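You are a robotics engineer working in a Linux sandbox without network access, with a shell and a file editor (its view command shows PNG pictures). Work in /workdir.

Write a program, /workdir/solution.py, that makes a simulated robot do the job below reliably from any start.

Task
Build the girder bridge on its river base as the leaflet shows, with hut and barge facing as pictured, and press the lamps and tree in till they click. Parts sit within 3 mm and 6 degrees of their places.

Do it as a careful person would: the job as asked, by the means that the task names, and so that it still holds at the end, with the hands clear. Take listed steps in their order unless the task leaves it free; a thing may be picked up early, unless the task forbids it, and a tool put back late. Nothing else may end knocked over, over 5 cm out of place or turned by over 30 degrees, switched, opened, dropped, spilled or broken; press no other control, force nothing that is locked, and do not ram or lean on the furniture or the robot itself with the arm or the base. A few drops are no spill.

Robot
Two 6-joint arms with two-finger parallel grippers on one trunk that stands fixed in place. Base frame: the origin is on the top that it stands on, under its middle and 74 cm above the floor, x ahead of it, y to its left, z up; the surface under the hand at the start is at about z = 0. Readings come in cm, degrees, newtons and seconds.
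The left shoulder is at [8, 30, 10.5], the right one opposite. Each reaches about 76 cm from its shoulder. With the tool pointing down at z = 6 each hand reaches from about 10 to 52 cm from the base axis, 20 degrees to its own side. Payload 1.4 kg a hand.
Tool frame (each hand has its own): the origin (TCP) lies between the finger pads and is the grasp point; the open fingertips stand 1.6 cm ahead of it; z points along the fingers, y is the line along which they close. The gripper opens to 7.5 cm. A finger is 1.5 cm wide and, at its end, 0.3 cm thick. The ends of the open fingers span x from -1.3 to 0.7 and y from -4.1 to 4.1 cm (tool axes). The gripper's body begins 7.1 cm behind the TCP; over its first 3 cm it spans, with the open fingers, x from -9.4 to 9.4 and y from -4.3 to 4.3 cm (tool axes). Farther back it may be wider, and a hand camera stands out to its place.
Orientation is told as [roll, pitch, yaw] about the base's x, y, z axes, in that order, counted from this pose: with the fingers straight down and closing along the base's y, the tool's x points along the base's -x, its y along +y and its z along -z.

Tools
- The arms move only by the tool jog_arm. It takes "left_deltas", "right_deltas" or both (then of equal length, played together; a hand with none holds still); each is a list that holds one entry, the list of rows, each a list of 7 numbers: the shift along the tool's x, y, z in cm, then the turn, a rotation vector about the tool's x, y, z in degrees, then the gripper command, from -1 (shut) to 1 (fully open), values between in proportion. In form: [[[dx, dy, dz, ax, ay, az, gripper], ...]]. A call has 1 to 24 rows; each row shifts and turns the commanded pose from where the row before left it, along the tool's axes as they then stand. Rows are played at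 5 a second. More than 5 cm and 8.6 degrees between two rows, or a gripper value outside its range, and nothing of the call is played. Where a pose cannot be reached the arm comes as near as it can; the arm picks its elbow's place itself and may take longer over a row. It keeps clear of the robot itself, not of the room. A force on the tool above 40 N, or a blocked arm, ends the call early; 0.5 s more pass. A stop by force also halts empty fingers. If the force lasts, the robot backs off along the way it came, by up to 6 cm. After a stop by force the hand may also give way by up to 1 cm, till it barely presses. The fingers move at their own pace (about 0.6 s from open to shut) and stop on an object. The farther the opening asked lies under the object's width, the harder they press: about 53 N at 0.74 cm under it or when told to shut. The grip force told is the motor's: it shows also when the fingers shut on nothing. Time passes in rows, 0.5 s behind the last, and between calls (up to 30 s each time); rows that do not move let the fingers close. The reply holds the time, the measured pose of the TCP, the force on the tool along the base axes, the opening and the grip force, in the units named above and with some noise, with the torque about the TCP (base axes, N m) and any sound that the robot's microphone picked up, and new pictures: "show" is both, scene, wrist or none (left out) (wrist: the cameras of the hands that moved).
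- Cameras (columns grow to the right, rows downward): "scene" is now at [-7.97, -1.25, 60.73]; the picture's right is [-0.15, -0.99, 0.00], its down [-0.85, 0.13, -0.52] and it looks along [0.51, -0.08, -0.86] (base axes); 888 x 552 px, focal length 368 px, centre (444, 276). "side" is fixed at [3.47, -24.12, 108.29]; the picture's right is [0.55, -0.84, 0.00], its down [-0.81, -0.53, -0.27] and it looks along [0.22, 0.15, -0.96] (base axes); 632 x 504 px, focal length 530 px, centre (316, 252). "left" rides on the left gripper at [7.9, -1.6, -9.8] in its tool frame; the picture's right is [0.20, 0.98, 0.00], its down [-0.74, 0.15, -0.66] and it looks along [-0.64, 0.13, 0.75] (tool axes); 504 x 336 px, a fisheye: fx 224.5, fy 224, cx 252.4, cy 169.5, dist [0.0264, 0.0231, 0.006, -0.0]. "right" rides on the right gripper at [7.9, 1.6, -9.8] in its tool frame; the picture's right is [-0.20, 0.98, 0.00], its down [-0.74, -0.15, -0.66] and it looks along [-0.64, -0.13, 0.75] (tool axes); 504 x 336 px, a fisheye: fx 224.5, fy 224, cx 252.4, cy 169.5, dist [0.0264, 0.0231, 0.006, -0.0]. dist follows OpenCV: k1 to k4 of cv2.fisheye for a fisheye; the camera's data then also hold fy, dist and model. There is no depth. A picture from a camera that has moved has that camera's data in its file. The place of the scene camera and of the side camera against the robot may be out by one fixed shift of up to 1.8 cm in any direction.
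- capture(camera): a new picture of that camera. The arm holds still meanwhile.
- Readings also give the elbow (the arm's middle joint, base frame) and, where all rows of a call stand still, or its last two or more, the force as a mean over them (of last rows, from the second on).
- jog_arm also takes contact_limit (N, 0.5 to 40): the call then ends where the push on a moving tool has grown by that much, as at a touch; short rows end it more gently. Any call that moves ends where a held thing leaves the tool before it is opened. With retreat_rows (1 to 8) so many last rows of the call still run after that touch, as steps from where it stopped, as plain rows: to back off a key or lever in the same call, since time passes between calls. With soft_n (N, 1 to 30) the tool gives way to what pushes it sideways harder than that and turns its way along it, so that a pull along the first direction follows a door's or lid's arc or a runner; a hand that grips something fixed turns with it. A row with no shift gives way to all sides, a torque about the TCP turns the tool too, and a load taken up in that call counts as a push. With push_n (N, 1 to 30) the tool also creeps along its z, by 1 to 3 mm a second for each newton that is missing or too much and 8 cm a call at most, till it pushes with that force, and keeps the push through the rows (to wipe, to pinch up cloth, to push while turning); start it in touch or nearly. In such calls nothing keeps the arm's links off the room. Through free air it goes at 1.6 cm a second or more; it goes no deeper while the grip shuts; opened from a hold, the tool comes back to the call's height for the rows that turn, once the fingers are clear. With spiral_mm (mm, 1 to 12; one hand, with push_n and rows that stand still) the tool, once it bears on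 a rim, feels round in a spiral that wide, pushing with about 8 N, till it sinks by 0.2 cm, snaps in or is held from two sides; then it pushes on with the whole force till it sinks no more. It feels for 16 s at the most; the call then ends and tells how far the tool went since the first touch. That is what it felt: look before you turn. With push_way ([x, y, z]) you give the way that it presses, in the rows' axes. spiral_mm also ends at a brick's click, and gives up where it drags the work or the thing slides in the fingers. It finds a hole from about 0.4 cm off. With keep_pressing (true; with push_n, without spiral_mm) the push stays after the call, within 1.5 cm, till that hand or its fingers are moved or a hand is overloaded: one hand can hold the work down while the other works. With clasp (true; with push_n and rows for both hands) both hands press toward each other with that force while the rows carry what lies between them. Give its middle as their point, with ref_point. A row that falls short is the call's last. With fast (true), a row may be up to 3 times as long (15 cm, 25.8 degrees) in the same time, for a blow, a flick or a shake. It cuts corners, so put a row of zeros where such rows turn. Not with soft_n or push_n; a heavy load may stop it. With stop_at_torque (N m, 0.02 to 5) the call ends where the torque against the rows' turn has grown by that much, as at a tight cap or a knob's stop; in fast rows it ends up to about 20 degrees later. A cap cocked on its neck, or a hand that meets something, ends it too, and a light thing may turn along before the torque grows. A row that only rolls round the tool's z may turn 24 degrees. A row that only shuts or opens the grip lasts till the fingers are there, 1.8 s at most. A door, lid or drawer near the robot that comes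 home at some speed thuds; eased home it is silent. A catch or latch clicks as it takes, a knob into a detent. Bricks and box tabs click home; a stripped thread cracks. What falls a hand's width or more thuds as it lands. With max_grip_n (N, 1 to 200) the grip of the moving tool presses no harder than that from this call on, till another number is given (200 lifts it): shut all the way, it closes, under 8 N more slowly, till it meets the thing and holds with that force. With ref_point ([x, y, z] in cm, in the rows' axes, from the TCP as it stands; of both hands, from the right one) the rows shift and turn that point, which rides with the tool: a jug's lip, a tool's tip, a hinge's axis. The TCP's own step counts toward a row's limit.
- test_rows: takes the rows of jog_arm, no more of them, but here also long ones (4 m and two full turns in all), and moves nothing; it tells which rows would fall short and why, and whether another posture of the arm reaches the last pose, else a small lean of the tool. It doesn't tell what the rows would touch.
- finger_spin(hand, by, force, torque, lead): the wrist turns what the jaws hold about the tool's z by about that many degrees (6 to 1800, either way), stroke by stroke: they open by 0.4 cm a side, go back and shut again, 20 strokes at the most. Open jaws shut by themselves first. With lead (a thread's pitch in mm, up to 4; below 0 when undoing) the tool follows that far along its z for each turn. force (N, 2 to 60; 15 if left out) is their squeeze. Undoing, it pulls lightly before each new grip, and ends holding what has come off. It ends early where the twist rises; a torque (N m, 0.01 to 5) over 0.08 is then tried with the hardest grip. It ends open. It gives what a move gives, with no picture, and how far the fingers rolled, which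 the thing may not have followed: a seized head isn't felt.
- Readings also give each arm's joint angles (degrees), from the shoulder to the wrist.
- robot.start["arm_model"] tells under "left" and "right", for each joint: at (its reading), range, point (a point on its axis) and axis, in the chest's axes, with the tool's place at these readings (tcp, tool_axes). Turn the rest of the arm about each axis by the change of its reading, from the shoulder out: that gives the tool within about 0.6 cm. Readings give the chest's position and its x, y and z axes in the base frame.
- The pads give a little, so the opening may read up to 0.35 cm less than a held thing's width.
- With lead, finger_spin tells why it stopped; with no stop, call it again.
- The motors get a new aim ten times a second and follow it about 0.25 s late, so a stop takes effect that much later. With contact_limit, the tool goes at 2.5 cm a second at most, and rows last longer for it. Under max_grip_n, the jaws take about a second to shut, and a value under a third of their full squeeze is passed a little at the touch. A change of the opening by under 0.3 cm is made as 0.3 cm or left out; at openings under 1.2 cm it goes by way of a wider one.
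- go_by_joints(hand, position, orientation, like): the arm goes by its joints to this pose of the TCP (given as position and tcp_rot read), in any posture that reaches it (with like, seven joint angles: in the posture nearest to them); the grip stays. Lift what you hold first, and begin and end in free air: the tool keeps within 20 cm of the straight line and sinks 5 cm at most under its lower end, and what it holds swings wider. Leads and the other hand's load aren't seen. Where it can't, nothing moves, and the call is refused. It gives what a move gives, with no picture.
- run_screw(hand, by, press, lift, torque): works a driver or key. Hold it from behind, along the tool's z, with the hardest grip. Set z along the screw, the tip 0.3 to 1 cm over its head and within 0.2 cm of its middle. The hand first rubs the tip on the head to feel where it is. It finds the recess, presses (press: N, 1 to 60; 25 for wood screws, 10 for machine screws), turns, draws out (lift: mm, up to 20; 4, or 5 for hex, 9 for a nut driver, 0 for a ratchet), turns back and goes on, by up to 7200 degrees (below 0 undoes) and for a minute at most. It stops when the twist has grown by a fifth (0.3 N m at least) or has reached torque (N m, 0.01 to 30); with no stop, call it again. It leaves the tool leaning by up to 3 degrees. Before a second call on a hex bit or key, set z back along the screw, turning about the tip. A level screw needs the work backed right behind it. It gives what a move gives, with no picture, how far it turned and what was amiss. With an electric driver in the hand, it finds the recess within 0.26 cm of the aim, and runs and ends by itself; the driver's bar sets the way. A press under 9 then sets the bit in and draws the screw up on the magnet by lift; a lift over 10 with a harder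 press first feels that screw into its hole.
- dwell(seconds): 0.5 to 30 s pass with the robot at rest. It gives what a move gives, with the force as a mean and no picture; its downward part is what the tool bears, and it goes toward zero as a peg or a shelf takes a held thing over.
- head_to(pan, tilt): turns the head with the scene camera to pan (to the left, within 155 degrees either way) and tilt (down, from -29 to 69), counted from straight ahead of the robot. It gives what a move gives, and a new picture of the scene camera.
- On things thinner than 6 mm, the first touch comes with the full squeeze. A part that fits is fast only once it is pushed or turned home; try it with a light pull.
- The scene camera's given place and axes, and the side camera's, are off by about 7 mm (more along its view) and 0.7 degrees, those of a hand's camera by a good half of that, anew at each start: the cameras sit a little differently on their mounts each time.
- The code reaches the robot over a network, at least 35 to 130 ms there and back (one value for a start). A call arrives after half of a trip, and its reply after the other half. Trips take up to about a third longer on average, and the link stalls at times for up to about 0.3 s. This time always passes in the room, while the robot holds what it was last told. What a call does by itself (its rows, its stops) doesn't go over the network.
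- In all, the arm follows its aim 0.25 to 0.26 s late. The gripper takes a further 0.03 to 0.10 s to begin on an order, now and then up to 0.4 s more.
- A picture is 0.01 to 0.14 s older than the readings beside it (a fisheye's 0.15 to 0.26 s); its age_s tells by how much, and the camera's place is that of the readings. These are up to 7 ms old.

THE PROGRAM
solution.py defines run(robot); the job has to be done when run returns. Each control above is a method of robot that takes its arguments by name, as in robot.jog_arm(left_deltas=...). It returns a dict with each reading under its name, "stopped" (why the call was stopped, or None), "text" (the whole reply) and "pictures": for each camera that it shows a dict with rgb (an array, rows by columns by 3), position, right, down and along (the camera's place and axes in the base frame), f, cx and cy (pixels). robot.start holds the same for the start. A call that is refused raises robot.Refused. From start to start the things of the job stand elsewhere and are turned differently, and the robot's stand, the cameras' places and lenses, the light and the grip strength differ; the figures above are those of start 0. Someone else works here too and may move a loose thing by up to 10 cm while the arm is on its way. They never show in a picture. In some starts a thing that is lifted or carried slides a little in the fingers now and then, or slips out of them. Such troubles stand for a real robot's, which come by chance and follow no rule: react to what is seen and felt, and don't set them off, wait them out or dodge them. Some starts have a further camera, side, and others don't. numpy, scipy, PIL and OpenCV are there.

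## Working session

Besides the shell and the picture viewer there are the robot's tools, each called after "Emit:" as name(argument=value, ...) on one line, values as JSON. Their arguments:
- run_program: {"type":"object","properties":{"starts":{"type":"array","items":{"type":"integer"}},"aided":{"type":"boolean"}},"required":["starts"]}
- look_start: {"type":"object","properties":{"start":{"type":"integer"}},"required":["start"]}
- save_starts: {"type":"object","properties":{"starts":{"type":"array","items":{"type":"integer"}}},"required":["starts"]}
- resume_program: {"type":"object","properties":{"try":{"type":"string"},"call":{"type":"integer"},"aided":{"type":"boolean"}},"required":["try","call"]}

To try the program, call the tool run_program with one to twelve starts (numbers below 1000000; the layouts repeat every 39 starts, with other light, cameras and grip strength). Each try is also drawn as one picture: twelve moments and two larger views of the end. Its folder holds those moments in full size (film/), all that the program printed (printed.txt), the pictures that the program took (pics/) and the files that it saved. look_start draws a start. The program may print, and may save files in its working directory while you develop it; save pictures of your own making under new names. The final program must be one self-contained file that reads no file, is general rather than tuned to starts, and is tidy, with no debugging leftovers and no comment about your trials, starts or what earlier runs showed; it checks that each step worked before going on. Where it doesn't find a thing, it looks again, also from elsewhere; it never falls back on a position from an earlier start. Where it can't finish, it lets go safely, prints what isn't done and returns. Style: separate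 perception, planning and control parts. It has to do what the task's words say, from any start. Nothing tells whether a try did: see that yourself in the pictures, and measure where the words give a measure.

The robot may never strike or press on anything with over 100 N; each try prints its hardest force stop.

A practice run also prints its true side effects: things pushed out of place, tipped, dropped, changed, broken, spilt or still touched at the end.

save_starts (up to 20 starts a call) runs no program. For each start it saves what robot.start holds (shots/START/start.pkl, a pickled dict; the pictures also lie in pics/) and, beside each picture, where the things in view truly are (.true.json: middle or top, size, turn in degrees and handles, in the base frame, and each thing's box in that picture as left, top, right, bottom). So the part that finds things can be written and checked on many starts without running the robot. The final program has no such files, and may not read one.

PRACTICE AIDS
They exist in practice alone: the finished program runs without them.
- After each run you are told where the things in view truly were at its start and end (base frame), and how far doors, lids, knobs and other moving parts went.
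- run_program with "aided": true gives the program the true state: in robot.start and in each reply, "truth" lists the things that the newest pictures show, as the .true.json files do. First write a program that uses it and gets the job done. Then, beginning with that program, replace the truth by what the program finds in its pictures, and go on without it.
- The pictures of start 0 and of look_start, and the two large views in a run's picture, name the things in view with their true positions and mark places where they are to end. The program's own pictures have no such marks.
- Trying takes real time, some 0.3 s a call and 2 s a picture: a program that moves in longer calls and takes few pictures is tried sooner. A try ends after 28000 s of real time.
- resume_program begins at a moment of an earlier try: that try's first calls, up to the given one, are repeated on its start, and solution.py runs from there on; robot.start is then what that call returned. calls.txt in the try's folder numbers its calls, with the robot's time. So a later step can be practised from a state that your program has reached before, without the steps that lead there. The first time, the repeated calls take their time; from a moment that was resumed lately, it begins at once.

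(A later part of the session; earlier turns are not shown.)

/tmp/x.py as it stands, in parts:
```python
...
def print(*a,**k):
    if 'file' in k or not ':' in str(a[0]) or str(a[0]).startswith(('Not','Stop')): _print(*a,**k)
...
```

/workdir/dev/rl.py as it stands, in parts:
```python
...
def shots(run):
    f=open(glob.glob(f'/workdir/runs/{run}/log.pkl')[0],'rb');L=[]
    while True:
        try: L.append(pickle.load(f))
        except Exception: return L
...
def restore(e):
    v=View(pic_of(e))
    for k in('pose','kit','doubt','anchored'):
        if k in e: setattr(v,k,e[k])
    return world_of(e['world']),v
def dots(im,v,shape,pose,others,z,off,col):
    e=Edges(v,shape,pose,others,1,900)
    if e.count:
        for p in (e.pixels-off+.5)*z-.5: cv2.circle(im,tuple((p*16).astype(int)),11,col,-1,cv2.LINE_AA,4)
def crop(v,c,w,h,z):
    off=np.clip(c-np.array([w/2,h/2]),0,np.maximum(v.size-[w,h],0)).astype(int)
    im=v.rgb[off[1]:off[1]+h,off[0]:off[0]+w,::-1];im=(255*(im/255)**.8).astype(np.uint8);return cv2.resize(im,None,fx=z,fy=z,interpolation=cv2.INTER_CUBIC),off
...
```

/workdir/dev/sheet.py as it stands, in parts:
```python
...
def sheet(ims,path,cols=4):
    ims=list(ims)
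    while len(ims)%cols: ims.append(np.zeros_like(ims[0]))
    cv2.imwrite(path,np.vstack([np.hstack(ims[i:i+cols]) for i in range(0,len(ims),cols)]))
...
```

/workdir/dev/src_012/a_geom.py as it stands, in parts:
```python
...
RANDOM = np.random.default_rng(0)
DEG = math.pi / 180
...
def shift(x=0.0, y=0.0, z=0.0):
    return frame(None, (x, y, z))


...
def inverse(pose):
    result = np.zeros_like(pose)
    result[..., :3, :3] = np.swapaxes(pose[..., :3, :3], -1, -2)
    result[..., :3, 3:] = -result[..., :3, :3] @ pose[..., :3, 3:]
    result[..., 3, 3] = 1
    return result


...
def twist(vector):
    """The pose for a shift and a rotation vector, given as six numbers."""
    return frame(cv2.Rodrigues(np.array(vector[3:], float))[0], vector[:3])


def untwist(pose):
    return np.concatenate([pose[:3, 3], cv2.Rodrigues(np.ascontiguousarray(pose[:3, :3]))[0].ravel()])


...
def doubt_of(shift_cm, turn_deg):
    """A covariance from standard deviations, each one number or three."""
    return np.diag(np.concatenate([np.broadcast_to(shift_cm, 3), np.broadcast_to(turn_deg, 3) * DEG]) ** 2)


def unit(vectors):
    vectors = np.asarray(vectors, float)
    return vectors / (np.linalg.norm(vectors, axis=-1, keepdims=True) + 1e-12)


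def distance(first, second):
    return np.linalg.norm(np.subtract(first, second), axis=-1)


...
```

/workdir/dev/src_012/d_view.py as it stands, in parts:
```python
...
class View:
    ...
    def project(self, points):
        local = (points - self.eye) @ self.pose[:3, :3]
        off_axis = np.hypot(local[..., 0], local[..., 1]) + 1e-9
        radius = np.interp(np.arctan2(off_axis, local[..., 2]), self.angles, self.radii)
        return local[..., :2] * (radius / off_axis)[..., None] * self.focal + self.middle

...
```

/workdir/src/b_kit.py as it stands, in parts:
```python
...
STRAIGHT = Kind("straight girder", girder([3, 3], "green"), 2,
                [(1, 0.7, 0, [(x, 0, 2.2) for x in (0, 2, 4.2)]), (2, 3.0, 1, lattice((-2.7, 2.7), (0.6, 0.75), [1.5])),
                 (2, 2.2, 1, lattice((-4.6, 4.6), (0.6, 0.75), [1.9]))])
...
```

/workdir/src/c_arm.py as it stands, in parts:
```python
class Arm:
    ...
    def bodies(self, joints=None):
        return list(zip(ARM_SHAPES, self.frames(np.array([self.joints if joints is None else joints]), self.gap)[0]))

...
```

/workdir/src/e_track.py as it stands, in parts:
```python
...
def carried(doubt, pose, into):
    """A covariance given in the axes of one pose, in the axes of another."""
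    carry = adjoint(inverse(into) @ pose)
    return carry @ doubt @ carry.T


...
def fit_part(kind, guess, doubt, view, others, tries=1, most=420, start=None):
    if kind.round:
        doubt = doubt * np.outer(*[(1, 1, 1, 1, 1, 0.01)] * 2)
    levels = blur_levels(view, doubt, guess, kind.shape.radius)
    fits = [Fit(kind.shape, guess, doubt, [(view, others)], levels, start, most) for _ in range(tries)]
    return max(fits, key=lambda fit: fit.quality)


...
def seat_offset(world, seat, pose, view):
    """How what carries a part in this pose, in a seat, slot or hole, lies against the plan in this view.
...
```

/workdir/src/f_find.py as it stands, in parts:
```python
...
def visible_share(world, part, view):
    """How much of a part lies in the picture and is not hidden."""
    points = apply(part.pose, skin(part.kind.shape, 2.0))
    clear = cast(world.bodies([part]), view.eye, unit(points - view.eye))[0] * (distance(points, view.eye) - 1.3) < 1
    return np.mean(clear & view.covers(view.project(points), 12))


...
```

```bash
cd /workdir; cat src/g_plan.py | head -300
```

```text
# ======================================================================================================
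# Planning
# ======================================================================================================

JOINT_REACH = np.array([45, 45, 35, 22, 17, 11])
TRANSIT_ROOM = 2.0
GRASP_ANGLES = np.r_[0:360:10, 35:360:90, 55:360:90] * DEG  # a hand near the ground can lean by 55 degrees at most
TUCKED = np.array([(-15, 70, 80, 0), (-45, 125, 80, 0)]) * DEG


def finger_skin(side):
    points = []
    for z in (1.55, 1.2, 0.8, 0.4, -0.1, -0.6, -1.2, -1.8, -2.5, -3.2, -4, -4.7, -6):
        rear, *faces = (np.interp(-z, -FINGER_SECTIONS[:, 0], column) for column in FINGER_SECTIONS.T[1:])
        points += [(x, side * y, z) for x in np.linspace(rear, FINGER_FRONT, int(4.6 - 0.9 * z)) for y in faces]
    return np.array(points)


class Probe:
    """Points on moving bodies, in small clusters. Each group is a frame's number, the room it wants, and points."""

    SIZE = 24

    def __init__(self, groups):
        clusters = [(number, room, cluster) for number, room, points in groups for cluster in self._split(points)]
        self.frames, self.room, points = (np.array(column) for column in zip(*clusters))
        self.centres = (points.min(axis=1) + points.max(axis=1)) / 2
        self.radii = np.linalg.norm(points - self.centres[:, None], axis=2).max(axis=1) + self.room
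        self.points = np.swapaxes(points, 1, 2).astype(np.float32)

    def _split(self, points):
        if len(points) <= self.SIZE:
            return [np.resize(points, (self.SIZE, 3))]
        ordered = points[np.argsort(points[:, np.ptp(points, axis=0).argmax()])]
        return [cluster for half in np.array_split(ordered, 2) for cluster in self._split(half)]


@functools.cache
def arm_probe(load=None, links=True):
    """The probe for the frames of Arm.frames, with a part of the given kind in the hand."""
    groups = [(5, 0.2, skin(LINKS[5], 1.5)), (6, 0.3, skin(CAMERA, 1.3)), (7, 0, finger_skin(1)),
              (8, 0, finger_skin(-1))]
    if links:
        groups += [(number, 0.4, skin(LINKS[number], 3.2)) for number in (2, 3, 4)]
        groups.append((1, 0.4, np.array([point for point in skin(LINKS[1], 3.2) if point[2] > 8])))
    return Probe(groups + ([(9, 1.2, skin(load.shape, 1.0))] if load else []))


@functools.cache
def hand_corners(load=None):
    tips = lattice([0], [0], [1.5])
    return Probe([(5, 0, skin(LINKS[5], 20)), (6, 0, skin(CAMERA, 20)), (7, 0, tips), (8, 0, tips)]
                 + ([(9, 0.5, skin(load.shape, 4))] if load else []))


class Space:
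    """Obstacles as boxes, from (shape, pose, padding) triples."""

    def __init__(self, obstacles):
        poses = np.array([pose for shape, pose, _ in obstacles for _ in shape.boxes])
        boxes = np.vstack([shape.boxes for shape, _, _ in obstacles])
        self.padding = np.array([padding for shape, _, padding in obstacles for _ in shape.boxes])
        self.halves = (np.ptp(boxes, axis=1) / 2).astype(np.float32)
        poses[:, :3, 3] = apply(poses, boxes.mean(axis=1, keepdims=True))[:, 0]
        self.inverses, self.centres = inverse(poses)[:, :3].astype(np.float32), poses[:, :3, 3].astype(np.float32)
        extents = np.einsum("nij,nj->ni", np.abs(poses[:, :3, :3]), self.halves) + self.padding[:, None]
        self.extents = extents.astype(np.float32)

    def room_at(self, points, enough):
        return self.clearance(Probe([(0, 0, [np.zeros(3)])]), np.array([[shift(*point)] for point in points]), enough)

    def clearance(self, probe, frames, enough):
        """For each set of frames the room around the probe, told exactly only up to enough."""
        frames = frames.astype(np.float32)
        centres = apply(frames[:, probe.frames], probe.centres[:, None])[:, :, 0].astype(np.float32)
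        reach = (probe.radii + enough).astype(np.float32)
        middle, span = (centres.max(axis=0) + centres.min(axis=0)) / 2, np.ptp(centres, axis=0) / 2
        apart = np.abs(middle[:, None] - self.centres) - span[:, None] - self.extents
        cluster, box = np.nonzero(apart.max(axis=2) < reach[:, None])
        apart = np.abs(centres[:, cluster] - self.centres[box]) - self.extents[box]
        case, pair = np.nonzero(functools.reduce(np.maximum, np.moveaxis(apart, 2, 0)) < reach[cluster])
        cluster, box = cluster[pair], box[pair]
        relative = self.inverses[box] @ frames[case, probe.frames[cluster]]
        beyond = np.abs(relative[:, :, :3] @ probe.points[cluster] + relative[:, :, 3:]) - self.halves[box, :, None]
        outside = np.sqrt(np.sum(np.maximum(beyond, 0) ** 2, axis=1).min(axis=1))
        distance = outside + np.minimum(beyond.max(axis=1).min(axis=1), 0) - self.padding[box] - probe.room[cluster]
        room = np.full(len(frames), float(enough))
        np.minimum.at(room, case, distance)
        return room


OWN_LINKS = [Space([(shape, np.eye(4), 0.0)]) for shape in LINKS[:3]]
BARRED_ZONES = [Space([(shape, np.eye(4), 0.0)]) for shape in BARRED]


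def arm_room(space, frames, load=None, enough=TRANSIT_ROOM):
    """The room between an arm and the obstacles, or between its hand and its own links or the zones barred to it."""
    room = space.clearance(arm_probe(load), frames, enough)
    for number, link in enumerate(OWN_LINKS):
        room = np.minimum(room, link.clearance(hand_corners(load), inverse(frames[:, [number]]) @ frames, enough))
    for number, zone in enumerate(BARRED_ZONES, 10):
        room = np.minimum(room, zone.clearance(arm_probe(None, False), inverse(frames[:, [number]]) @ frames, enough))
    return room


def joint_distance(first, second):
    """Roughly how far the hand travels between two sets of joint angles."""
    return np.linalg.norm((first - second) * JOINT_REACH, axis=-1)


def cheapest_route(costs, goals):
    """The route from node 0 to the nearest goal (None if there is none), and each node's cost to that goal."""
    remaining, following, _ = dijkstra(costs, False, goals, return_predecessors=True, min_only=True)
    route = [0]
    while following[route[-1]] >= 0:
        route.append(following[route[-1]])
    return (route if np.isfinite(remaining[0]) else None), remaining


class Way:
    """Seeks a free way for an arm to some joint angles, by growing routes from both ends until two meet.

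    The room wanted around the arm grows with the distance from the ends; the longer it takes, the less is asked for.
    """

    ATTEMPTS = 500

    def __init__(self, world, arm, goal):
        self.arm, self.ends, self.space = arm, np.array([arm.joints, goal]), Space(world.obstacles([arm, arm.load]))
        self.end_room, self.strictness = self._room(self.ends), 1.0

    def shortest(self, searches):
        """The joint angles to pass on the shortest way that so many searches find, or None."""
        paths = itertools.islice(iter(self._search, None), searches)
        return min(paths, key=lambda path: joint_distance(np.array([self.ends[0], *path[:-1]]), path).sum(),
                   default=None)

    def _search(self):
        trees, route = [[[end]] for end in self.ends], [self.ends[0]]
        for attempt in range(self.ATTEMPTS):
            side, self.strictness = attempt % 2, max(1 - attempt / 250, 0.45)
            if attempt:
                route = self._grow(trees[side], self._aim(trees[side], attempt))
            other = route and self._grow(trees[1 - side], route[-1])
            if other and np.allclose(other[-1], route[-1]):
                return self._shorten((route + other[-2::-1])[::1 - 2 * side])
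        return None

    def _room(self, joints):
        return arm_room(self.space, self.arm.frames(joints, self.arm.gap), self.arm.load and self.arm.load.kind)

    def _free_share(self, start, end):
        """How much of a straight way can be gone."""
        shares = (1 - np.cos(np.linspace(0, math.pi, int(joint_distance(start, end) / 1.8) + 5))) / 2
        joints = start + shares[1:, None] * (end - start)
        wanted = (np.minimum(self.end_room, 0.7 * self.strictness * self.end_room) - 0.05
                  + 0.1 * self.strictness ** 1.5 * joint_distance(joints[:, None], self.ends))
        free = self._room(joints) > np.minimum(wanted.min(axis=1), 0.99 * self.strictness * TRANSIT_ROOM)
        free &= self.arm.leeway(joints) > min(self.arm.leeway(self.ends).min() - DEG, 0)
        return shares[np.cumprod(free).sum()]

    def _aim(self, tree, attempt):
        """Random joint angles: above the tree's root, drawn in between the two ends, or near any of its tips."""
        arm, boldness = self.arm, min(attempt / 60, 1)
        if attempt % 6 in (1, 2):
            rise = RANDOM.uniform(4, 14) * (UP + RANDOM.normal(0, 0.15 + 0.8 * boldness, 3))
            aim = arm.joints_for(shift(*rise) @ arm.links(tree[0][0])[5])
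        elif attempt % 6 in (3, 4):
            aim = self.ends[0] + RANDOM.uniform() * (self.ends[1] - self.ends[0]) + RANDOM.normal(0, boldness / 2, 6)
            aim[1:5] += RANDOM.uniform(0.2, 1) * (RANDOM.choice(TUCKED) - aim[1:5])
        else:
            aim = np.full(6, np.nan)
        if not np.isfinite(aim).all():
            aim = tree[RANDOM.integers(len(tree))][-1] + RANDOM.normal(0, 5, 6) / JOINT_REACH
        return np.clip(aim, arm.low + 2 * DEG, arm.high - 2 * DEG)

    def _grow(self, tree, aim):
        """Adds to a tree the route that gets nearest to the aim, and gives it; None if it gets nowhere."""
        route = tree[joint_distance(np.array([route[-1] for route in tree]), aim).argmin()]
        share = self._free_share(route[-1], aim)
        if share < 1 and share * joint_distance(route[-1], aim) < 1:
            return None
        tree.append(route + [aim if share == 1 else route[-1] + 0.8 * share * (aim - route[-1])])
        return tree[-1]

    def _shorten(self, route):
        path, here = [], 0
        while here < len(route) - 1:
            here = next(there for there in range(len(route) - 1, here, -1)
                        if there == here + 1 or self._free_share(route[here], route[there]) == 1)
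            path.append(route[here])
        return path


def headroom(world, arm, tool):
    """The pose up to 3 cm above a tool pose at which a loaded arm begins or ends its travel."""
    tools = np.array([shift(z=rise) @ tool for rise in range(4)])
    joints = arm.joints_for(tools)
    room = arm_room(Space(world.obstacles([arm, arm.load])), arm.frames(np.nan_to_num(joints), arm.gap))
    fine = (arm.leeway(joints) > 0.5 * DEG) & (room > min(room[0], 0.8) - 0.05)
    return tools[np.cumprod(fine[1:]).sum()]


def plan_views(world, arm, target, nearest, without=(), unlike=()):
    """Costs and joint angles, best first, at which the hand's camera sees the target, if possible not from some eyes."""
    angles = RANDOM.uniform((0, 32, -80, 10, -25), (360, 85, 80, 28, 25), (9000, 5)) * DEG
    (azimuth, elevation, roll, above, aside), ranges = angles.T, nearest + 32 * RANDOM.uniform(0, 1, len(angles)) ** 2
    cameras = turn(2, azimuth) @ turn(0, -90 * DEG - elevation) @ turn(2, roll)
    sight = cameras[:, :3, 2].copy()
    cameras[:, :3, 3] = target - sight * ranges[:, None]
    joints = arm.joints_for(cameras @ turn(1, aside) @ turn(0, -above) @ inverse(arm.mount))
    costs = (0.1 * ranges + 0.012 * joint_distance(joints, arm.joints) + 2 * np.abs(elevation - 52 * DEG)
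             + np.hypot(above - 15 * DEG, aside))
    for eye in unlike:
        costs += 4 * np.maximum(sight @ unit(target - eye), 0) ** 8
    chosen = np.flatnonzero(arm.leeway(joints) > 4.5 * DEG)
    chosen = chosen[np.argsort(costs[chosen])]
    space, bodies = Space(world.obstacles([arm, arm.load], parked=True)), world.bodies([*world.arms, *without])
    for start in range(0, len(chosen), 60):
        batch = chosen[start:start + 60]
        in_view = cast(bodies, target, -sight[batch])[0] * ranges[batch] < 1
        room = arm_room(space, arm.frames(joints[batch], WIDEST), arm.load and arm.load.kind)
        for number in batch[in_view & (room > 1.8)]:
            yield costs[number], joints[number]


def hand_frames(arm, tools, gaps):
    """Like Arm.frames for the hand alone, from tool poses."""
    shut, opened = arm.frames(np.array([arm.joints] * 2), [0, 1])
    return (tools @ inverse(shut[5]))[:, None] @ (shut + np.reshape(gaps, (-1, 1, 1, 1)) * (opened - shut))


@functools.cache
def grasps_of(kind):
    """All ways to hold a kind of part: the tool's poses in its frame, the widths, and a cost for each."""
    poses, widths, costs = [], [], []
    for axis, faces, cost, points in kind.grips:
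        for point, sign, angle in itertools.product(points, (1, -1), GRASP_ANGLES):
            closing, ahead = sign * np.eye(3)[axis], np.eye(3)[(axis + 1) % 3]
            pose = frame(np.array([np.cross(closing, ahead), closing, ahead]).T, point)
            pose = pose @ turn(1, angle) @ shift(*-FINGERTIP)
            if not poses or np.abs((kind.symmetries @ pose)[:, None] - poses).max(axis=(2, 3)).min() > 1e-6:
                poses.append(pose)
                widths.append(faces)
                costs.append(cost + 0.25 * math.hypot(*point[:2]))
    poses, widths, costs = np.array(poses), np.array(widths), np.array(costs)
    frames = hand_frames(Arm("left", shift(7.9, 0, -8.6)), poses, widths + (0.7 if kind is TREE else 0.1))
    clear = Space([(kind.shape, np.eye(4), 0.0)]).clearance(arm_probe(None, False), frames, 0.1) > 0.01
    return poses[clear], widths[clear], costs[clear]


class Stop:
    """A pose in which a part rests, with the variants in which a hand may meet it there.

    A girder may lean a little in its slot. With skew, the fingers may close askew and so pull the part straight.
    """

    def __init__(self, kind, pose, cost=0.0, spare=1.4, skew=False):
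        leans = (0, -3.5, 3.5, -6.5, 6.5, -10, 10) if kind in GIRDERS and pose[2, 2] > 0.9 else (0,)
        skews = list(itertools.product((0, -11, 11), (0, -20, 20))) if skew and not kind.round else [(0, 0)]
        variants = [(kind.levelled(pose) @ twin, shift(z=0.45) @ turn(0, lean * DEG) @ shift(z=-0.45),
                     shift(*FINGERTIP) @ turn(0, roll * DEG) @ turn(2, spin * DEG) @ shift(*-FINGERTIP),
                     cost + 0.035 * lean ** 2 + 0.3 * abs(roll) + 0.2 * abs(spin), spare + 1.2 * bool(roll or spin))
                    for twin in kind.symmetries for lean in leans for roll, spin in skews]
        self.rests, self.leans, self.skews, self.extra, self.spares = (np.array(column) for column in zip(*variants))
        self.costs = self.examined = None
        self.stances = {}

    def tools(self, variants, grasps):
        return self.rests[variants] @ self.leans[variants] @ grasps @ self.skews[variants]


class Stance:
    """How an arm takes a part that rests in a pose, or leaves it there.

    reach is the tool's pose against the resting part, grasp that against the held part, and away the way that the
    open hand goes back.
    """

    def __init__(self, arm, rest, tool, grasp, width, gap, away, in_air=False):
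        self.arm, self.rest, self.tool, self.reach, self.grasp = arm, rest, tool, inverse(rest) @ tool, grasp
        self.width, self.gap, self.away, self.in_air = width, gap, away, in_air


def posture_costs(arm, tools):
    """How awkward tool poses are for an arm; infinite where it cannot take them."""
    joints = arm.joints_for(tools)
    leeway = arm.leeway(joints) / DEG
    overlook = tools[:, 2, :3] @ unit(arm.mount[:3, 3])
    costs = (0.2 + (np.maximum(12.5 - leeway, 0) / 9) ** 2 + 1.5 * (1 + tools[:, 2, 2])
             + 5 * np.maximum(0.45 - overlook, 0) + 0.3 * joints[:, 4] ** 2)
    return np.where(leeway > 1.5, costs, np.inf)


class Transfer:
    """Finds the cheapest chain of stances that brings a part to one of the goal poses.

    The graph has a node for each stop (a pose in which the part rests) and for each hold (an arm with a grasp).
    Stops link the holds that work there, and holds of different arms are linked by hand-overs in the air.
    Links are first priced by the arm's posture alone and examined only when the cheapest route uses them.
```

```bash
cd /workdir; cat dev/t90.py; grep -n -i "girder" src/b_kit.py; sed -n '/^def girder/,/^$/p' src/b_kit.py; cat dev/xlog.py; cat dev/rl.py
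```

```text
"""how well does a side view tell a seated girder's pose against its deck"""
from rl import *
np.set_printoptions(precision=2,suppress=True,linewidth=200)
R=[]
for d in sorted(glob.glob('/workdir/runs/01[56]_start*'))[int(sys.argv[1])::2]:
    L=shots(d.split('/')[-1])
    for i in range(len(L)-8,len(L)):
        if not L[i]['hand']: continue
        w,v=restore(L[i])
        for p in w.parts:
            if p.kind not in GIRDERS or not p.seat: continue
            s=unit(v.eye-p.centre);r=distance(v.eye,p.centre)
            if s[0]>-.4 or r>40 or visible_share(w,p,v)<.5: continue
            T=seat_offset(w,p.seat,p.seat.pose,v)@p.seat.pose
            g=T@twist(RANDOM.normal(0,1,6)*[.25,0,.25,0,3*DEG,0])
            f=fit_part(p.kind,g,carried(doubt_of((.35,.04,.35),(.6,6,.6)),g@shift(z=2.2),g),v,w.bodies([p]),3)
            R.append([r,s[0],f.lit_quality,f.support,*untwist(inverse(T)@f.pose)/[.1,.1,.1,DEG,DEG,DEG],p.kind is BOWED,'front' in p.seat.name,s[1]])
pickle.dump(R,open('wit%s.pkl'%sys.argv[1],'wb'))
90:def girder(heights, paint):
182:STRAIGHT = Kind("straight girder", girder([3, 3], "green"), 2,
185:BOWED = Kind("bowed girder", girder(4.2 - 1.8 * np.linspace(-1, 1, 11) ** 2, "blue"), 2,
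215:GIRDERS = (STRAIGHT, BOWED)
def girder(heights, paint):
    outline = [(-5.2, SOCKET), (5.2, SOCKET), *zip(np.linspace(-5.2, 5.2, len(heights)), heights)]
    return Shape([plinth(7, 0.4, SOCKET, paint), Solid([(x, y, z) for x, z in outline for y in (-0.35, 0.35)], paint)])

# ---- development logging
import pickle,time,traceback
np.set_printoptions(precision=2,suppress=True,linewidth=200,legacy='1.25')
CAP=[30,2400];LOG=open('log.txt','w');SHOTS=[];PK=open('log.pkl','wb');STATE=dict(n=0,quiet=0,e=None)
def log(*a,**k): print(*a,file=LOG,flush=True,**k)
def tw(M): return untwist(M)/[.1,.1,.1,DEG,DEG,DEG]
def wrap(owner,name):
    def deco(f):
        g=globals();old=g[name] if owner is None else getattr(owner,name)
        new=lambda *a,**k:f(old,*a,**k)
        if owner is None: g[name]=new
        else: setattr(owner,name,new)
    return deco
def flush():
    if STATE['e']: pickle.dump(STATE['e'],PK);PK.flush();STATE['e']=None
def begin(w,pic,arm):
    flush();p=dict(pic);p['rgb']=cv2.imencode('.png',np.asarray(pic['rgb'],np.uint8))[1].tobytes();STATE['e']=e=dict(pic=p,fits=[],hand=arm and arm.hand)
    log('    picture',STATE['n'],e['hand'],'cpu %.0f'%time.process_time());STATE['n']+=1;return e
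def snap(w):
    return dict(stand=w.stand,head=w.head,wary=w.wary,parts=[(p.kind.name,p.pose,p.sure,p.slack,p.seat and p.seat.name) for p in w.parts],
      arms=[dict(told_mount=a.told_mount,joints=a.joints,gap=a.gap,hold=a.hold,firm_hold=a.firm_hold,errors=a.errors,covariance=a.covariance,load=w.parts.index(a.load) if a.load in w.parts else None) for a in w.arms])
def finish(e,w,v):
    if v: e.update(pose=v.pose,kit=v.kit,doubt=v.doubt,anchored=v.anchored)
    e['world']=snap(w);return v
@wrap(None,'wrist_view')
def _(old,w,arm,pic,*a,**k): e=begin(w,pic,arm);return finish(e,w,old(w,arm,pic,*a,**k))
@wrap(None,'scene_view')
def _(old,w,pic): e=begin(w,pic,None);return finish(e,w,old(w,pic))
@wrap(Fit,'__init__')
def _(old,self,shape,guess,*a,**k):
    old(self,shape,guess,*a,**k)
    if STATE['quiet']: return
    n=next((x.name for x in KINDS if x.shape is shape),'land' if shape is LANDMARKS else 'group')
    log('      fit',n,'q%.2f n%d/%.2f'%(self.quality,self.support,self.lit_quality),tw(inverse(guess)@self.pose));STATE['e']['fits'].append((n,self.pose,self.quality))
def quietly(f,*a,**k):
    STATE['quiet']+=1
    try: return f(*a,**k)
    finally: STATE['quiet']-=1
def pd(p): return '%s %s t%.0f'%(p.kind.name,p.centre.round(1),math.acos(np.clip(p.pose[2,2],-1,1))/DEG)
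@wrap(None,'discover')
def _(old,w,*a):
    n=len(w.parts);quietly(old,w,*a)
    for p in w.parts[n:]: log('  FOUND',pd(p),'q%.2f'%p.clarity)
@wrap(None,'appraise')
def _(old,w,p,v):
    k=p.kind.name;r=quietly(old,w,p,v);log('  APPRAISE',len(p.views),k[:3],'->',pd(p),'trust %.2f lead %.2f'%r);return r
@wrap(None,'audit')
def _(old,w,v):
    b={p:p.clarity for p in w.loose()};quietly(old,w,v)
    for p in b:
        if not p.sure: log('  AUDIT',pd(p),'%.2f -> %.2f'%(b[p],p.clarity))
@wrap(Rig,'play')
def _(old,self,arm,joints=(),still=0,**o):
    try: r=old(self,arm,joints,still,**o);return r
    finally:
        extra=[l for l in self.reply['text'].split('\n') if l and not l.startswith(('time_s','left_','right_','chest','head','stops so far')) and 'joints allow' not in l]
        log('   %.1f'%self.reply['time_s'],arm.hand[0],len(joints),*[k for k in o],'miss',(arm.tool-arm.links(joints[-1])[5])[:3,3]*10 if len(joints) else '','F',self.force(arm).round(),'gap',arm.gap,*(['NOTE']+extra if extra else []))
@wrap(Setback,'__init__')
def _(old,self,*a): old(self,*a);log('  SETBACK',*a);STATE['sb']=STATE.get('sb',0)+1
@wrap(Builder,'next_seat')
def _(old,self):
    if STATE.get('sb',0)>CAP[0] or self.rig.reply['time_s']>CAP[1]: log('  SETBACK cap');return None
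    return old(self)
def dump(w):
    flush();pickle.dump(snap(w),open('end.pkl','wb'));log('cpu',time.process_time())
@wrap(None,'misfit')
def _(old,k,P,T): r=old(k,P,T);log('  misfit',np.array(r)*10,(P-T)[:3,3]*10,tw(inverse(T)@k.nearest_twin(P,T))[3:]);return r
@wrap(None,'is_seated')
def _(old,w,p,s,v): r=old(w,p,s,v);log('  SEATED' if r else '  UNSEATED',s.name);return r
@wrap(Builder,'execute')
def _(old,self,T,seat=None):
    if not T: return old(self,T,seat)
    log('PLAN',seat and seat.name,pd(T.part),'%.1f'%T.cost,*['%s%s(t%.0f w%.1f)'%(s.arm.hand[0],'*'*s.in_air,math.degrees(math.acos(-s.tool[2,2]*.999999)),s.width) if s else 'held' for s in T.chain],'t=%.0f'%self.rig.reply['time_s']);return old(self,T,seat)
@wrap(Builder,'__init__')
def _(old,self,r): old(self,r);STATE['b']=self
_print=print
def print(*a,**k):
    if 'file' in k or not ':' in str(a[0]) or str(a[0]).startswith(('Not','Stop')): _print(*a,**k)
@wrap(None,'run')
def _(old,robot):
    try: old(robot)
    except Exception: t=[l for l in traceback.format_exc().split('\n') if l.strip(' ~^')];log(*t,sep='\n');print('EXC',*t[-3:],sep='\n')
    dump(STATE['b'].world)
"""read run logs"""
from sim0 import *
KN={k.name:k for k in KINDS};SN={s.name:s for s in SEATS}
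def shots(run):
    f=open(glob.glob(f'/workdir/runs/{run}/log.pkl')[0],'rb');L=[]
    while True:
        try: L.append(pickle.load(f))
        except Exception: return L
def rn(a):
    r,s=a.split('_');return '%03d_start%s'%(int(r),s)
def world_of(d):
    w=World([Arm(h,a['told_mount']) for h,a in zip(HANDS,d['arms'])]);w.place_robot(d['stand']);w.head=d['head'];w.wary=d['wary']
    for n,P,sure,slack,seat in d['parts']:
        p=Part(KN[n],P);p.sure,p.slack,p.seat=sure,slack,SN.get(seat);w.parts.append(p)
    for a,x in zip(w.arms,d['arms']):
        a.__dict__.update(x);a.load=None if x['load'] is None else w.parts[x['load']]
    return w
def pic_of(e):
    p=dict(e['pic']);p['rgb']=cv2.imdecode(np.frombuffer(p['rgb'],np.uint8),1);return p
def restore(e):
    v=View(pic_of(e))
    for k in('pose','kit','doubt','anchored'):
        if k in e: setattr(v,k,e[k])
    return world_of(e['world']),v
def dots(im,v,shape,pose,others,z,off,col):
    e=Edges(v,shape,pose,others,1,900)
    if e.count:
        for p in (e.pixels-off+.5)*z-.5: cv2.circle(im,tuple((p*16).astype(int)),11,col,-1,cv2.LINE_AA,4)
def crop(v,c,w,h,z):
    off=np.clip(c-np.array([w/2,h/2]),0,np.maximum(v.size-[w,h],0)).astype(int)
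    im=v.rgb[off[1]:off[1]+h,off[0]:off[0]+w,::-1];im=(255*(im/255)**.8).astype(np.uint8);return cv2.resize(im,None,fx=z,fy=z,interpolation=cv2.INTER_CUBIC),off
def draw(e,i):
    w,v=restore(e);f=[x for x in e['fits'] if x[0] in KN];f=max(f,key=lambda x:x[2]) if f else None
    if 'z' in i: z=2.4;im,off=crop(v,v.project(apply(f[1],KN[f[0]].shape.centre)) if f else v.middle,210,140,z)
    else: z=1 if v.fisheye else 1.135;im,off=crop(v,v.middle,*v.size,z)
    if 'p' not in i:
        for p in w.parts:
            if f and p.kind.name==f[0] and p is min([q for q in w.parts if q.kind is p.kind],key=lambda q:distance(q.pose[:3,3],f[1][:3,3])): p.pose=f[1];p.hot=1
        for p in w.parts: dots(im,v,p.kind.shape,p.pose if hasattr(p,'hot') else v.kit@p.pose,w.bodies([p]),z,off,(0,0,255) if hasattr(p,'hot') else (0,255,255) if p.sure else (255,255,0))
        dots(im,v,LANDMARKS,v.kit,w.bodies([s for s,_ in LANDMARKS.members]),z,off,(255,0,255))
    return lab(im,f"{i} {f[0]} {f[2]:.2f}" if f else str(i))
if __name__=='__main__':
    ims=[]
    for a in sys.argv[1:]:
        r,I=a.split(':');L=shots(rn(r))
        for i in I.split(','): ims.append(draw(L[int(i.strip('pz'))],i))
    big=max(i.shape[1] for i in ims)>600
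    sheet([cv2.resize(i,(1008,672) if big else (504,336)) for i in ims],'/workdir/v/a.png',1 if len(ims)==1 else 2 if big or len(ims) in(2,4) else 3)
```

```bash
cd /workdir/dev; cat > t91.py <<'E'
"""look at outliers of side views of seated girders"""
from rl import *
np.set_printoptions(precision=2,suppress=True,linewidth=200)
ims=[]
for d in sorted(glob.glob('/workdir/runs/01[56]_start*')):
    L=shots(d.split('/')[-1])
    for i in range(len(L)-8,len(L)):
        if not L[i]['hand']: continue
        w,v=restore(L[i])
        for p in w.parts:
            if p.kind is not STRAIGHT or not p.seat: continue
            s=unit(v.eye-p.centre);r=distance(v.eye,p.centre)
            if s[0]>-.4 or r>40 or visible_share(w,p,v)<.5: continue
            T=seat_offset(w,p.seat,p.seat.pose,v)@p.seat.pose
            g=T@twist(RANDOM.normal(0,1,6)*[.25,0,.25,0,3*DEG,0])
            f=fit_part(p.kind,g,carried(doubt_of((.35,.04,.35),(.6,6,.6)),g@shift(z=2.2),g),v,w.bodies([p]),3)
            e=untwist(inverse(T)@f.pose)/[.1,.1,.1,DEG,DEG,DEG]
            if abs(e[0])>2 or abs(e[2])>2:
                print(d[-12:],i,p.seat.name,'r%.0f'%r,s,'q%.2f n%d'%(f.lit_quality,f.support),e)
                im,off=crop(v,v.project(p.centre),168,112,3)
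                dots(im,v,p.kind.shape,f.pose,w.bodies([p]),3,off,(0,0,255));ims.append(lab(im,'%s %d'%(d[-3:],i)))
    if len(ims)>=9: break
sheet(ims[:9],'/workdir/v/a.png',3)
E
time python t91.py; sed -n 175,235p ../src/b_kit.py
```

```text
015_start164 233 front right straight girder r35 [-0.54  0.8   0.28] q0.54 n33 [-2.76  0.02 -0.09 -0.02 -0.05 -0.33]
015_start171 378 front right straight girder r22 [-0.89 -0.38  0.23] q0.34 n47 [-0.7  -0.01  4.13  0.01  4.28  0.01]
015_start171 379 front left straight girder r34 [-0.49 -0.87 -0.  ] q0.83 n10 [ 3.55  0.   -0.77  0.    0.56  0.01]
015_start171 381 front left straight girder r37 [-0.54 -0.83  0.13] q0.60 n28 [ 3.91  0.04 -0.7   0.09  0.87  0.05]
015_start171 381 front right straight girder r22 [-0.89 -0.39  0.22] q0.37 n44 [-4.49 -0.01  4.23  0.03  2.6   0.04]
015_start175 277 rear right straight girder r24 [-0.42  0.55  0.72] q0.40 n30 [-2.23  0.   -0.21 -0.1   1.42  0.09]
016_start176 295 front left straight girder r34 [-0.5  -0.87 -0.01] q0.67 n17 [-4.59 -0.02 -0.58  0.   -0.02 -0.08]
016_start176 295 front right straight girder r18 [-0.92 -0.4  -0.01] q0.58 n28 [ 5.08 -0.02 -0.29 -0.01  0.23 -0.04]
016_start176 296 front left straight girder r34 [-0.5  -0.86 -0.  ] q0.68 n16 [ 5.44  0.03 -0.68  0.02  0.52  0.07]
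016_start176 297 front right straight girder r19 [-0.92 -0.4  -0.01] q0.56 n28 [ 4.79  0.05 -0.33 -0.    0.2   0.11]
016_start176 298 front left straight girder r34 [-0.5  -0.87 -0.04] q0.67 n16 [ 4.82  0.1  -0.79  0.04  0.65  0.19]
DECK = Kind("deck", Shape([
    block(10.9, 5.8, (0, 1), "steel", None,
          [block(about(x, 0.76), 0.7, (-0.003, 1.003), "steel") for x in (-4.8, 4.8)]
          + [block(7.1, about(y, 0.5), (-0.003, 1.003), "steel") for y in (-SLOT_Y, SLOT_Y)]),
    *track(10.9, np.linspace(-3.75, 3.75, 12), 1)], [1, 1.17]), 2,
    [(1, 5.8, 0, [(x, 0, z) for x in (0, 3.5) for z in (0.95, 1.15, 0.3)]), (2, 1.42, 1, [(4.5, 0, 0.71)])],
    lift=3.0)
STRAIGHT = Kind("straight girder", girder([3, 3], "green"), 2,
                [(1, 0.7, 0, [(x, 0, 2.2) for x in (0, 2, 4.2)]), (2, 3.0, 1, lattice((-2.7, 2.7), (0.6, 0.75), [1.5])),
                 (2, 2.2, 1, lattice((-4.6, 4.6), (0.6, 0.75), [1.9]))])
BOWED = Kind("bowed girder", girder(4.2 - 1.8 * np.linspace(-1, 1, 11) ** 2, "blue"), 2,
             [(1, 0.7, 0, [(0, 0, 2.9), (0, 0, 2.2), (2, 0, 2.2), (4.2, 0, 2)]),
              (2, 4.2, 1, lattice([0], (0.6, 0.75), [2.1])), (2, 4.0, 1.5, lattice((-2.1, 2.1), (0.6, 0.75), [2]))])
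HUT = Kind("hut", Shape([
    plinth(3.4, 2.4, 0.8, "concrete"), block(3.4, 2.4, (0.8, 3.2), "planks"),
    Solid(np.vstack([lattice(about(0, 3.7), about(0, 2.7), [3.2]), lattice(about(0, 3.7), [0], [4.2])]), "slate"),
    block((-1.2, -0.3), (-1.22, -1.1), (0.8, 2.9), "sleeper"), block((0.3, 1.3), (-1.22, -1.1), (1.87, 2.8), "slate")],
    [3.2]), 1,
    [(0, 3.7, 0, [(0, 0, 3.1), (0, 0.4, 3.3), (0, -0.4, 3.3)]), (1, 2.7, 1, [(0, 0, 2.7)]),
     (0, 3.4, 0, [(0, 0, 1), (0, 0.5, 2.1), (0, -0.5, 2.1)]), (1, 2.44, 0, [(0, 0, 1), (0.9, 0, 2.1), (-0.9, 0, 2.1)])])
BARGE = Kind("barge", Shape([
    plinth(5.2, 2.2, 0.8, "black"),
    Solid(np.vstack([lattice((-2.92, 2.38), about(0, 2.22), (0.8, 1.8)), lattice([3.6], [0], (0.8, 1.8))]), "yellow"),
    block((-0.6, 2.17), 1.54, (1.7, 1.94), "slate"), block((-2.62, -1), 1.62, (1.8, 2.98), "white"),
    block((-2.64, -0.98), 1.2, (2.46, 2.87), "black")], [1.8]), 1,
    [(1, 2.22, 0, [(0, 0, 1.85), (0, 0, 2.05), (0, 0, 1.2), (-2, 0, 1.85)]),
     (0, 1.66, 0.5, [(-1.81, 0, 2.9), (-1.81, 0, 3.1)]), (1, 1.62, 1, [(-1.81, 0, 2.9), (-1.81, 0, 3.2)]),
     (2, 3.0, 1, [(-1.8, 0.3, 1.5), (-1.8, -0.3, 1.5)])])
LAMP = Kind("lamp", Shape([
    lathe([(0.2, 0), (0.33, 0.15), (0.33, PIN)], "brass"), lathe([(0.68, PIN), (0.68, 1.95)], "black"),
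    lathe([(0.12, 1.95), (0.12, 6.15)], "black"), lathe([(0.18, 6.15), (0.4, 6.93)], "glass"),
    lathe([(0.46, 6.93), (0.03, 7.4)], "black")], [PIN, 1.95, 6.15]), 24,
    [(1, 1.38, 0, [(0, 0, 1.75), (0, 0, 1.95), (0.35, 0, 1.7), (0.55, 0, 1.4)]),
     (1, 0.85, 6, [(0.2, 0, 6.8), (0.55, 0, 6.8)])], PIN)
TREE = Kind("tree", Shape([
    lathe([(0.2, 0), (0.33, 0.15), (0.33, PIN)], "brass"), lathe([(0.68, PIN), (0.68, 1.95)], "bark"),
    lathe([(0.2, 1.95), (0.2, 3.2)], "bark"),
    *(lathe([(1.59 - 0.263 * n, 3.2 + 1.07 * n), (0.02, min(5.4 + 1.07 * n, 8.35))], "fir") for n in range(4))]), 24,
    [(1, 3.22, 0.5, [(0, 0, 3.0)]), (1, 1.38, 0, [(0, 0, 1.4), (0, 0, 1.75)]), (1, 1.38, 1, [(0.5, 0, 1.4)]),
     (1, 2.69, 4, [(0, 0, 4.3)])], PIN)
GIRDERS = (STRAIGHT, BOWED)
KINDS = (FOOTING, ABUTMENT, PIER, DECK, STRAIGHT, BOWED, BARGE, HUT, LAMP, TREE)


class Seat:
    """A place in the finished model: the leaflet's step, what goes there, where, and the seats that carry it."""

    def __init__(self, step, kind, name, place, yaw_deg, hosts=()):
        self.step, self.kind, self.hosts = step, kind, hosts
        self.name, self.pose = f"{name} {kind.name}".strip(), shift(*place) @ turn(2, yaw_deg * DEG)


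def leaflet_seats():
    """The hut's door faces the front, and the barge's bow points to the right."""
    floor, sides = BASE_TOP - SOCKET, (("left", 1), ("right", -1))
    footings = [Seat(2, FOOTING, name, (BRIDGE_X, side * PIER_Y, floor), 90) for name, side in sides]
    abutments = [Seat(3, ABUTMENT, name, (BRIDGE_X, side * ABUTMENT_Y, floor), -90 * side) for name, side in sides]
    piers = [Seat(4, PIER, name, (BRIDGE_X, side * PIER_Y, floor + 1.8), 90, [host])
             for (name, side), host in zip(sides, footings)]
    bearers = [abutments[0], *piers, abutments[1]]
    seats = footings + abutments + piers
real	0m16.114s
user	0m14.842s
sys	0m0.837s
```

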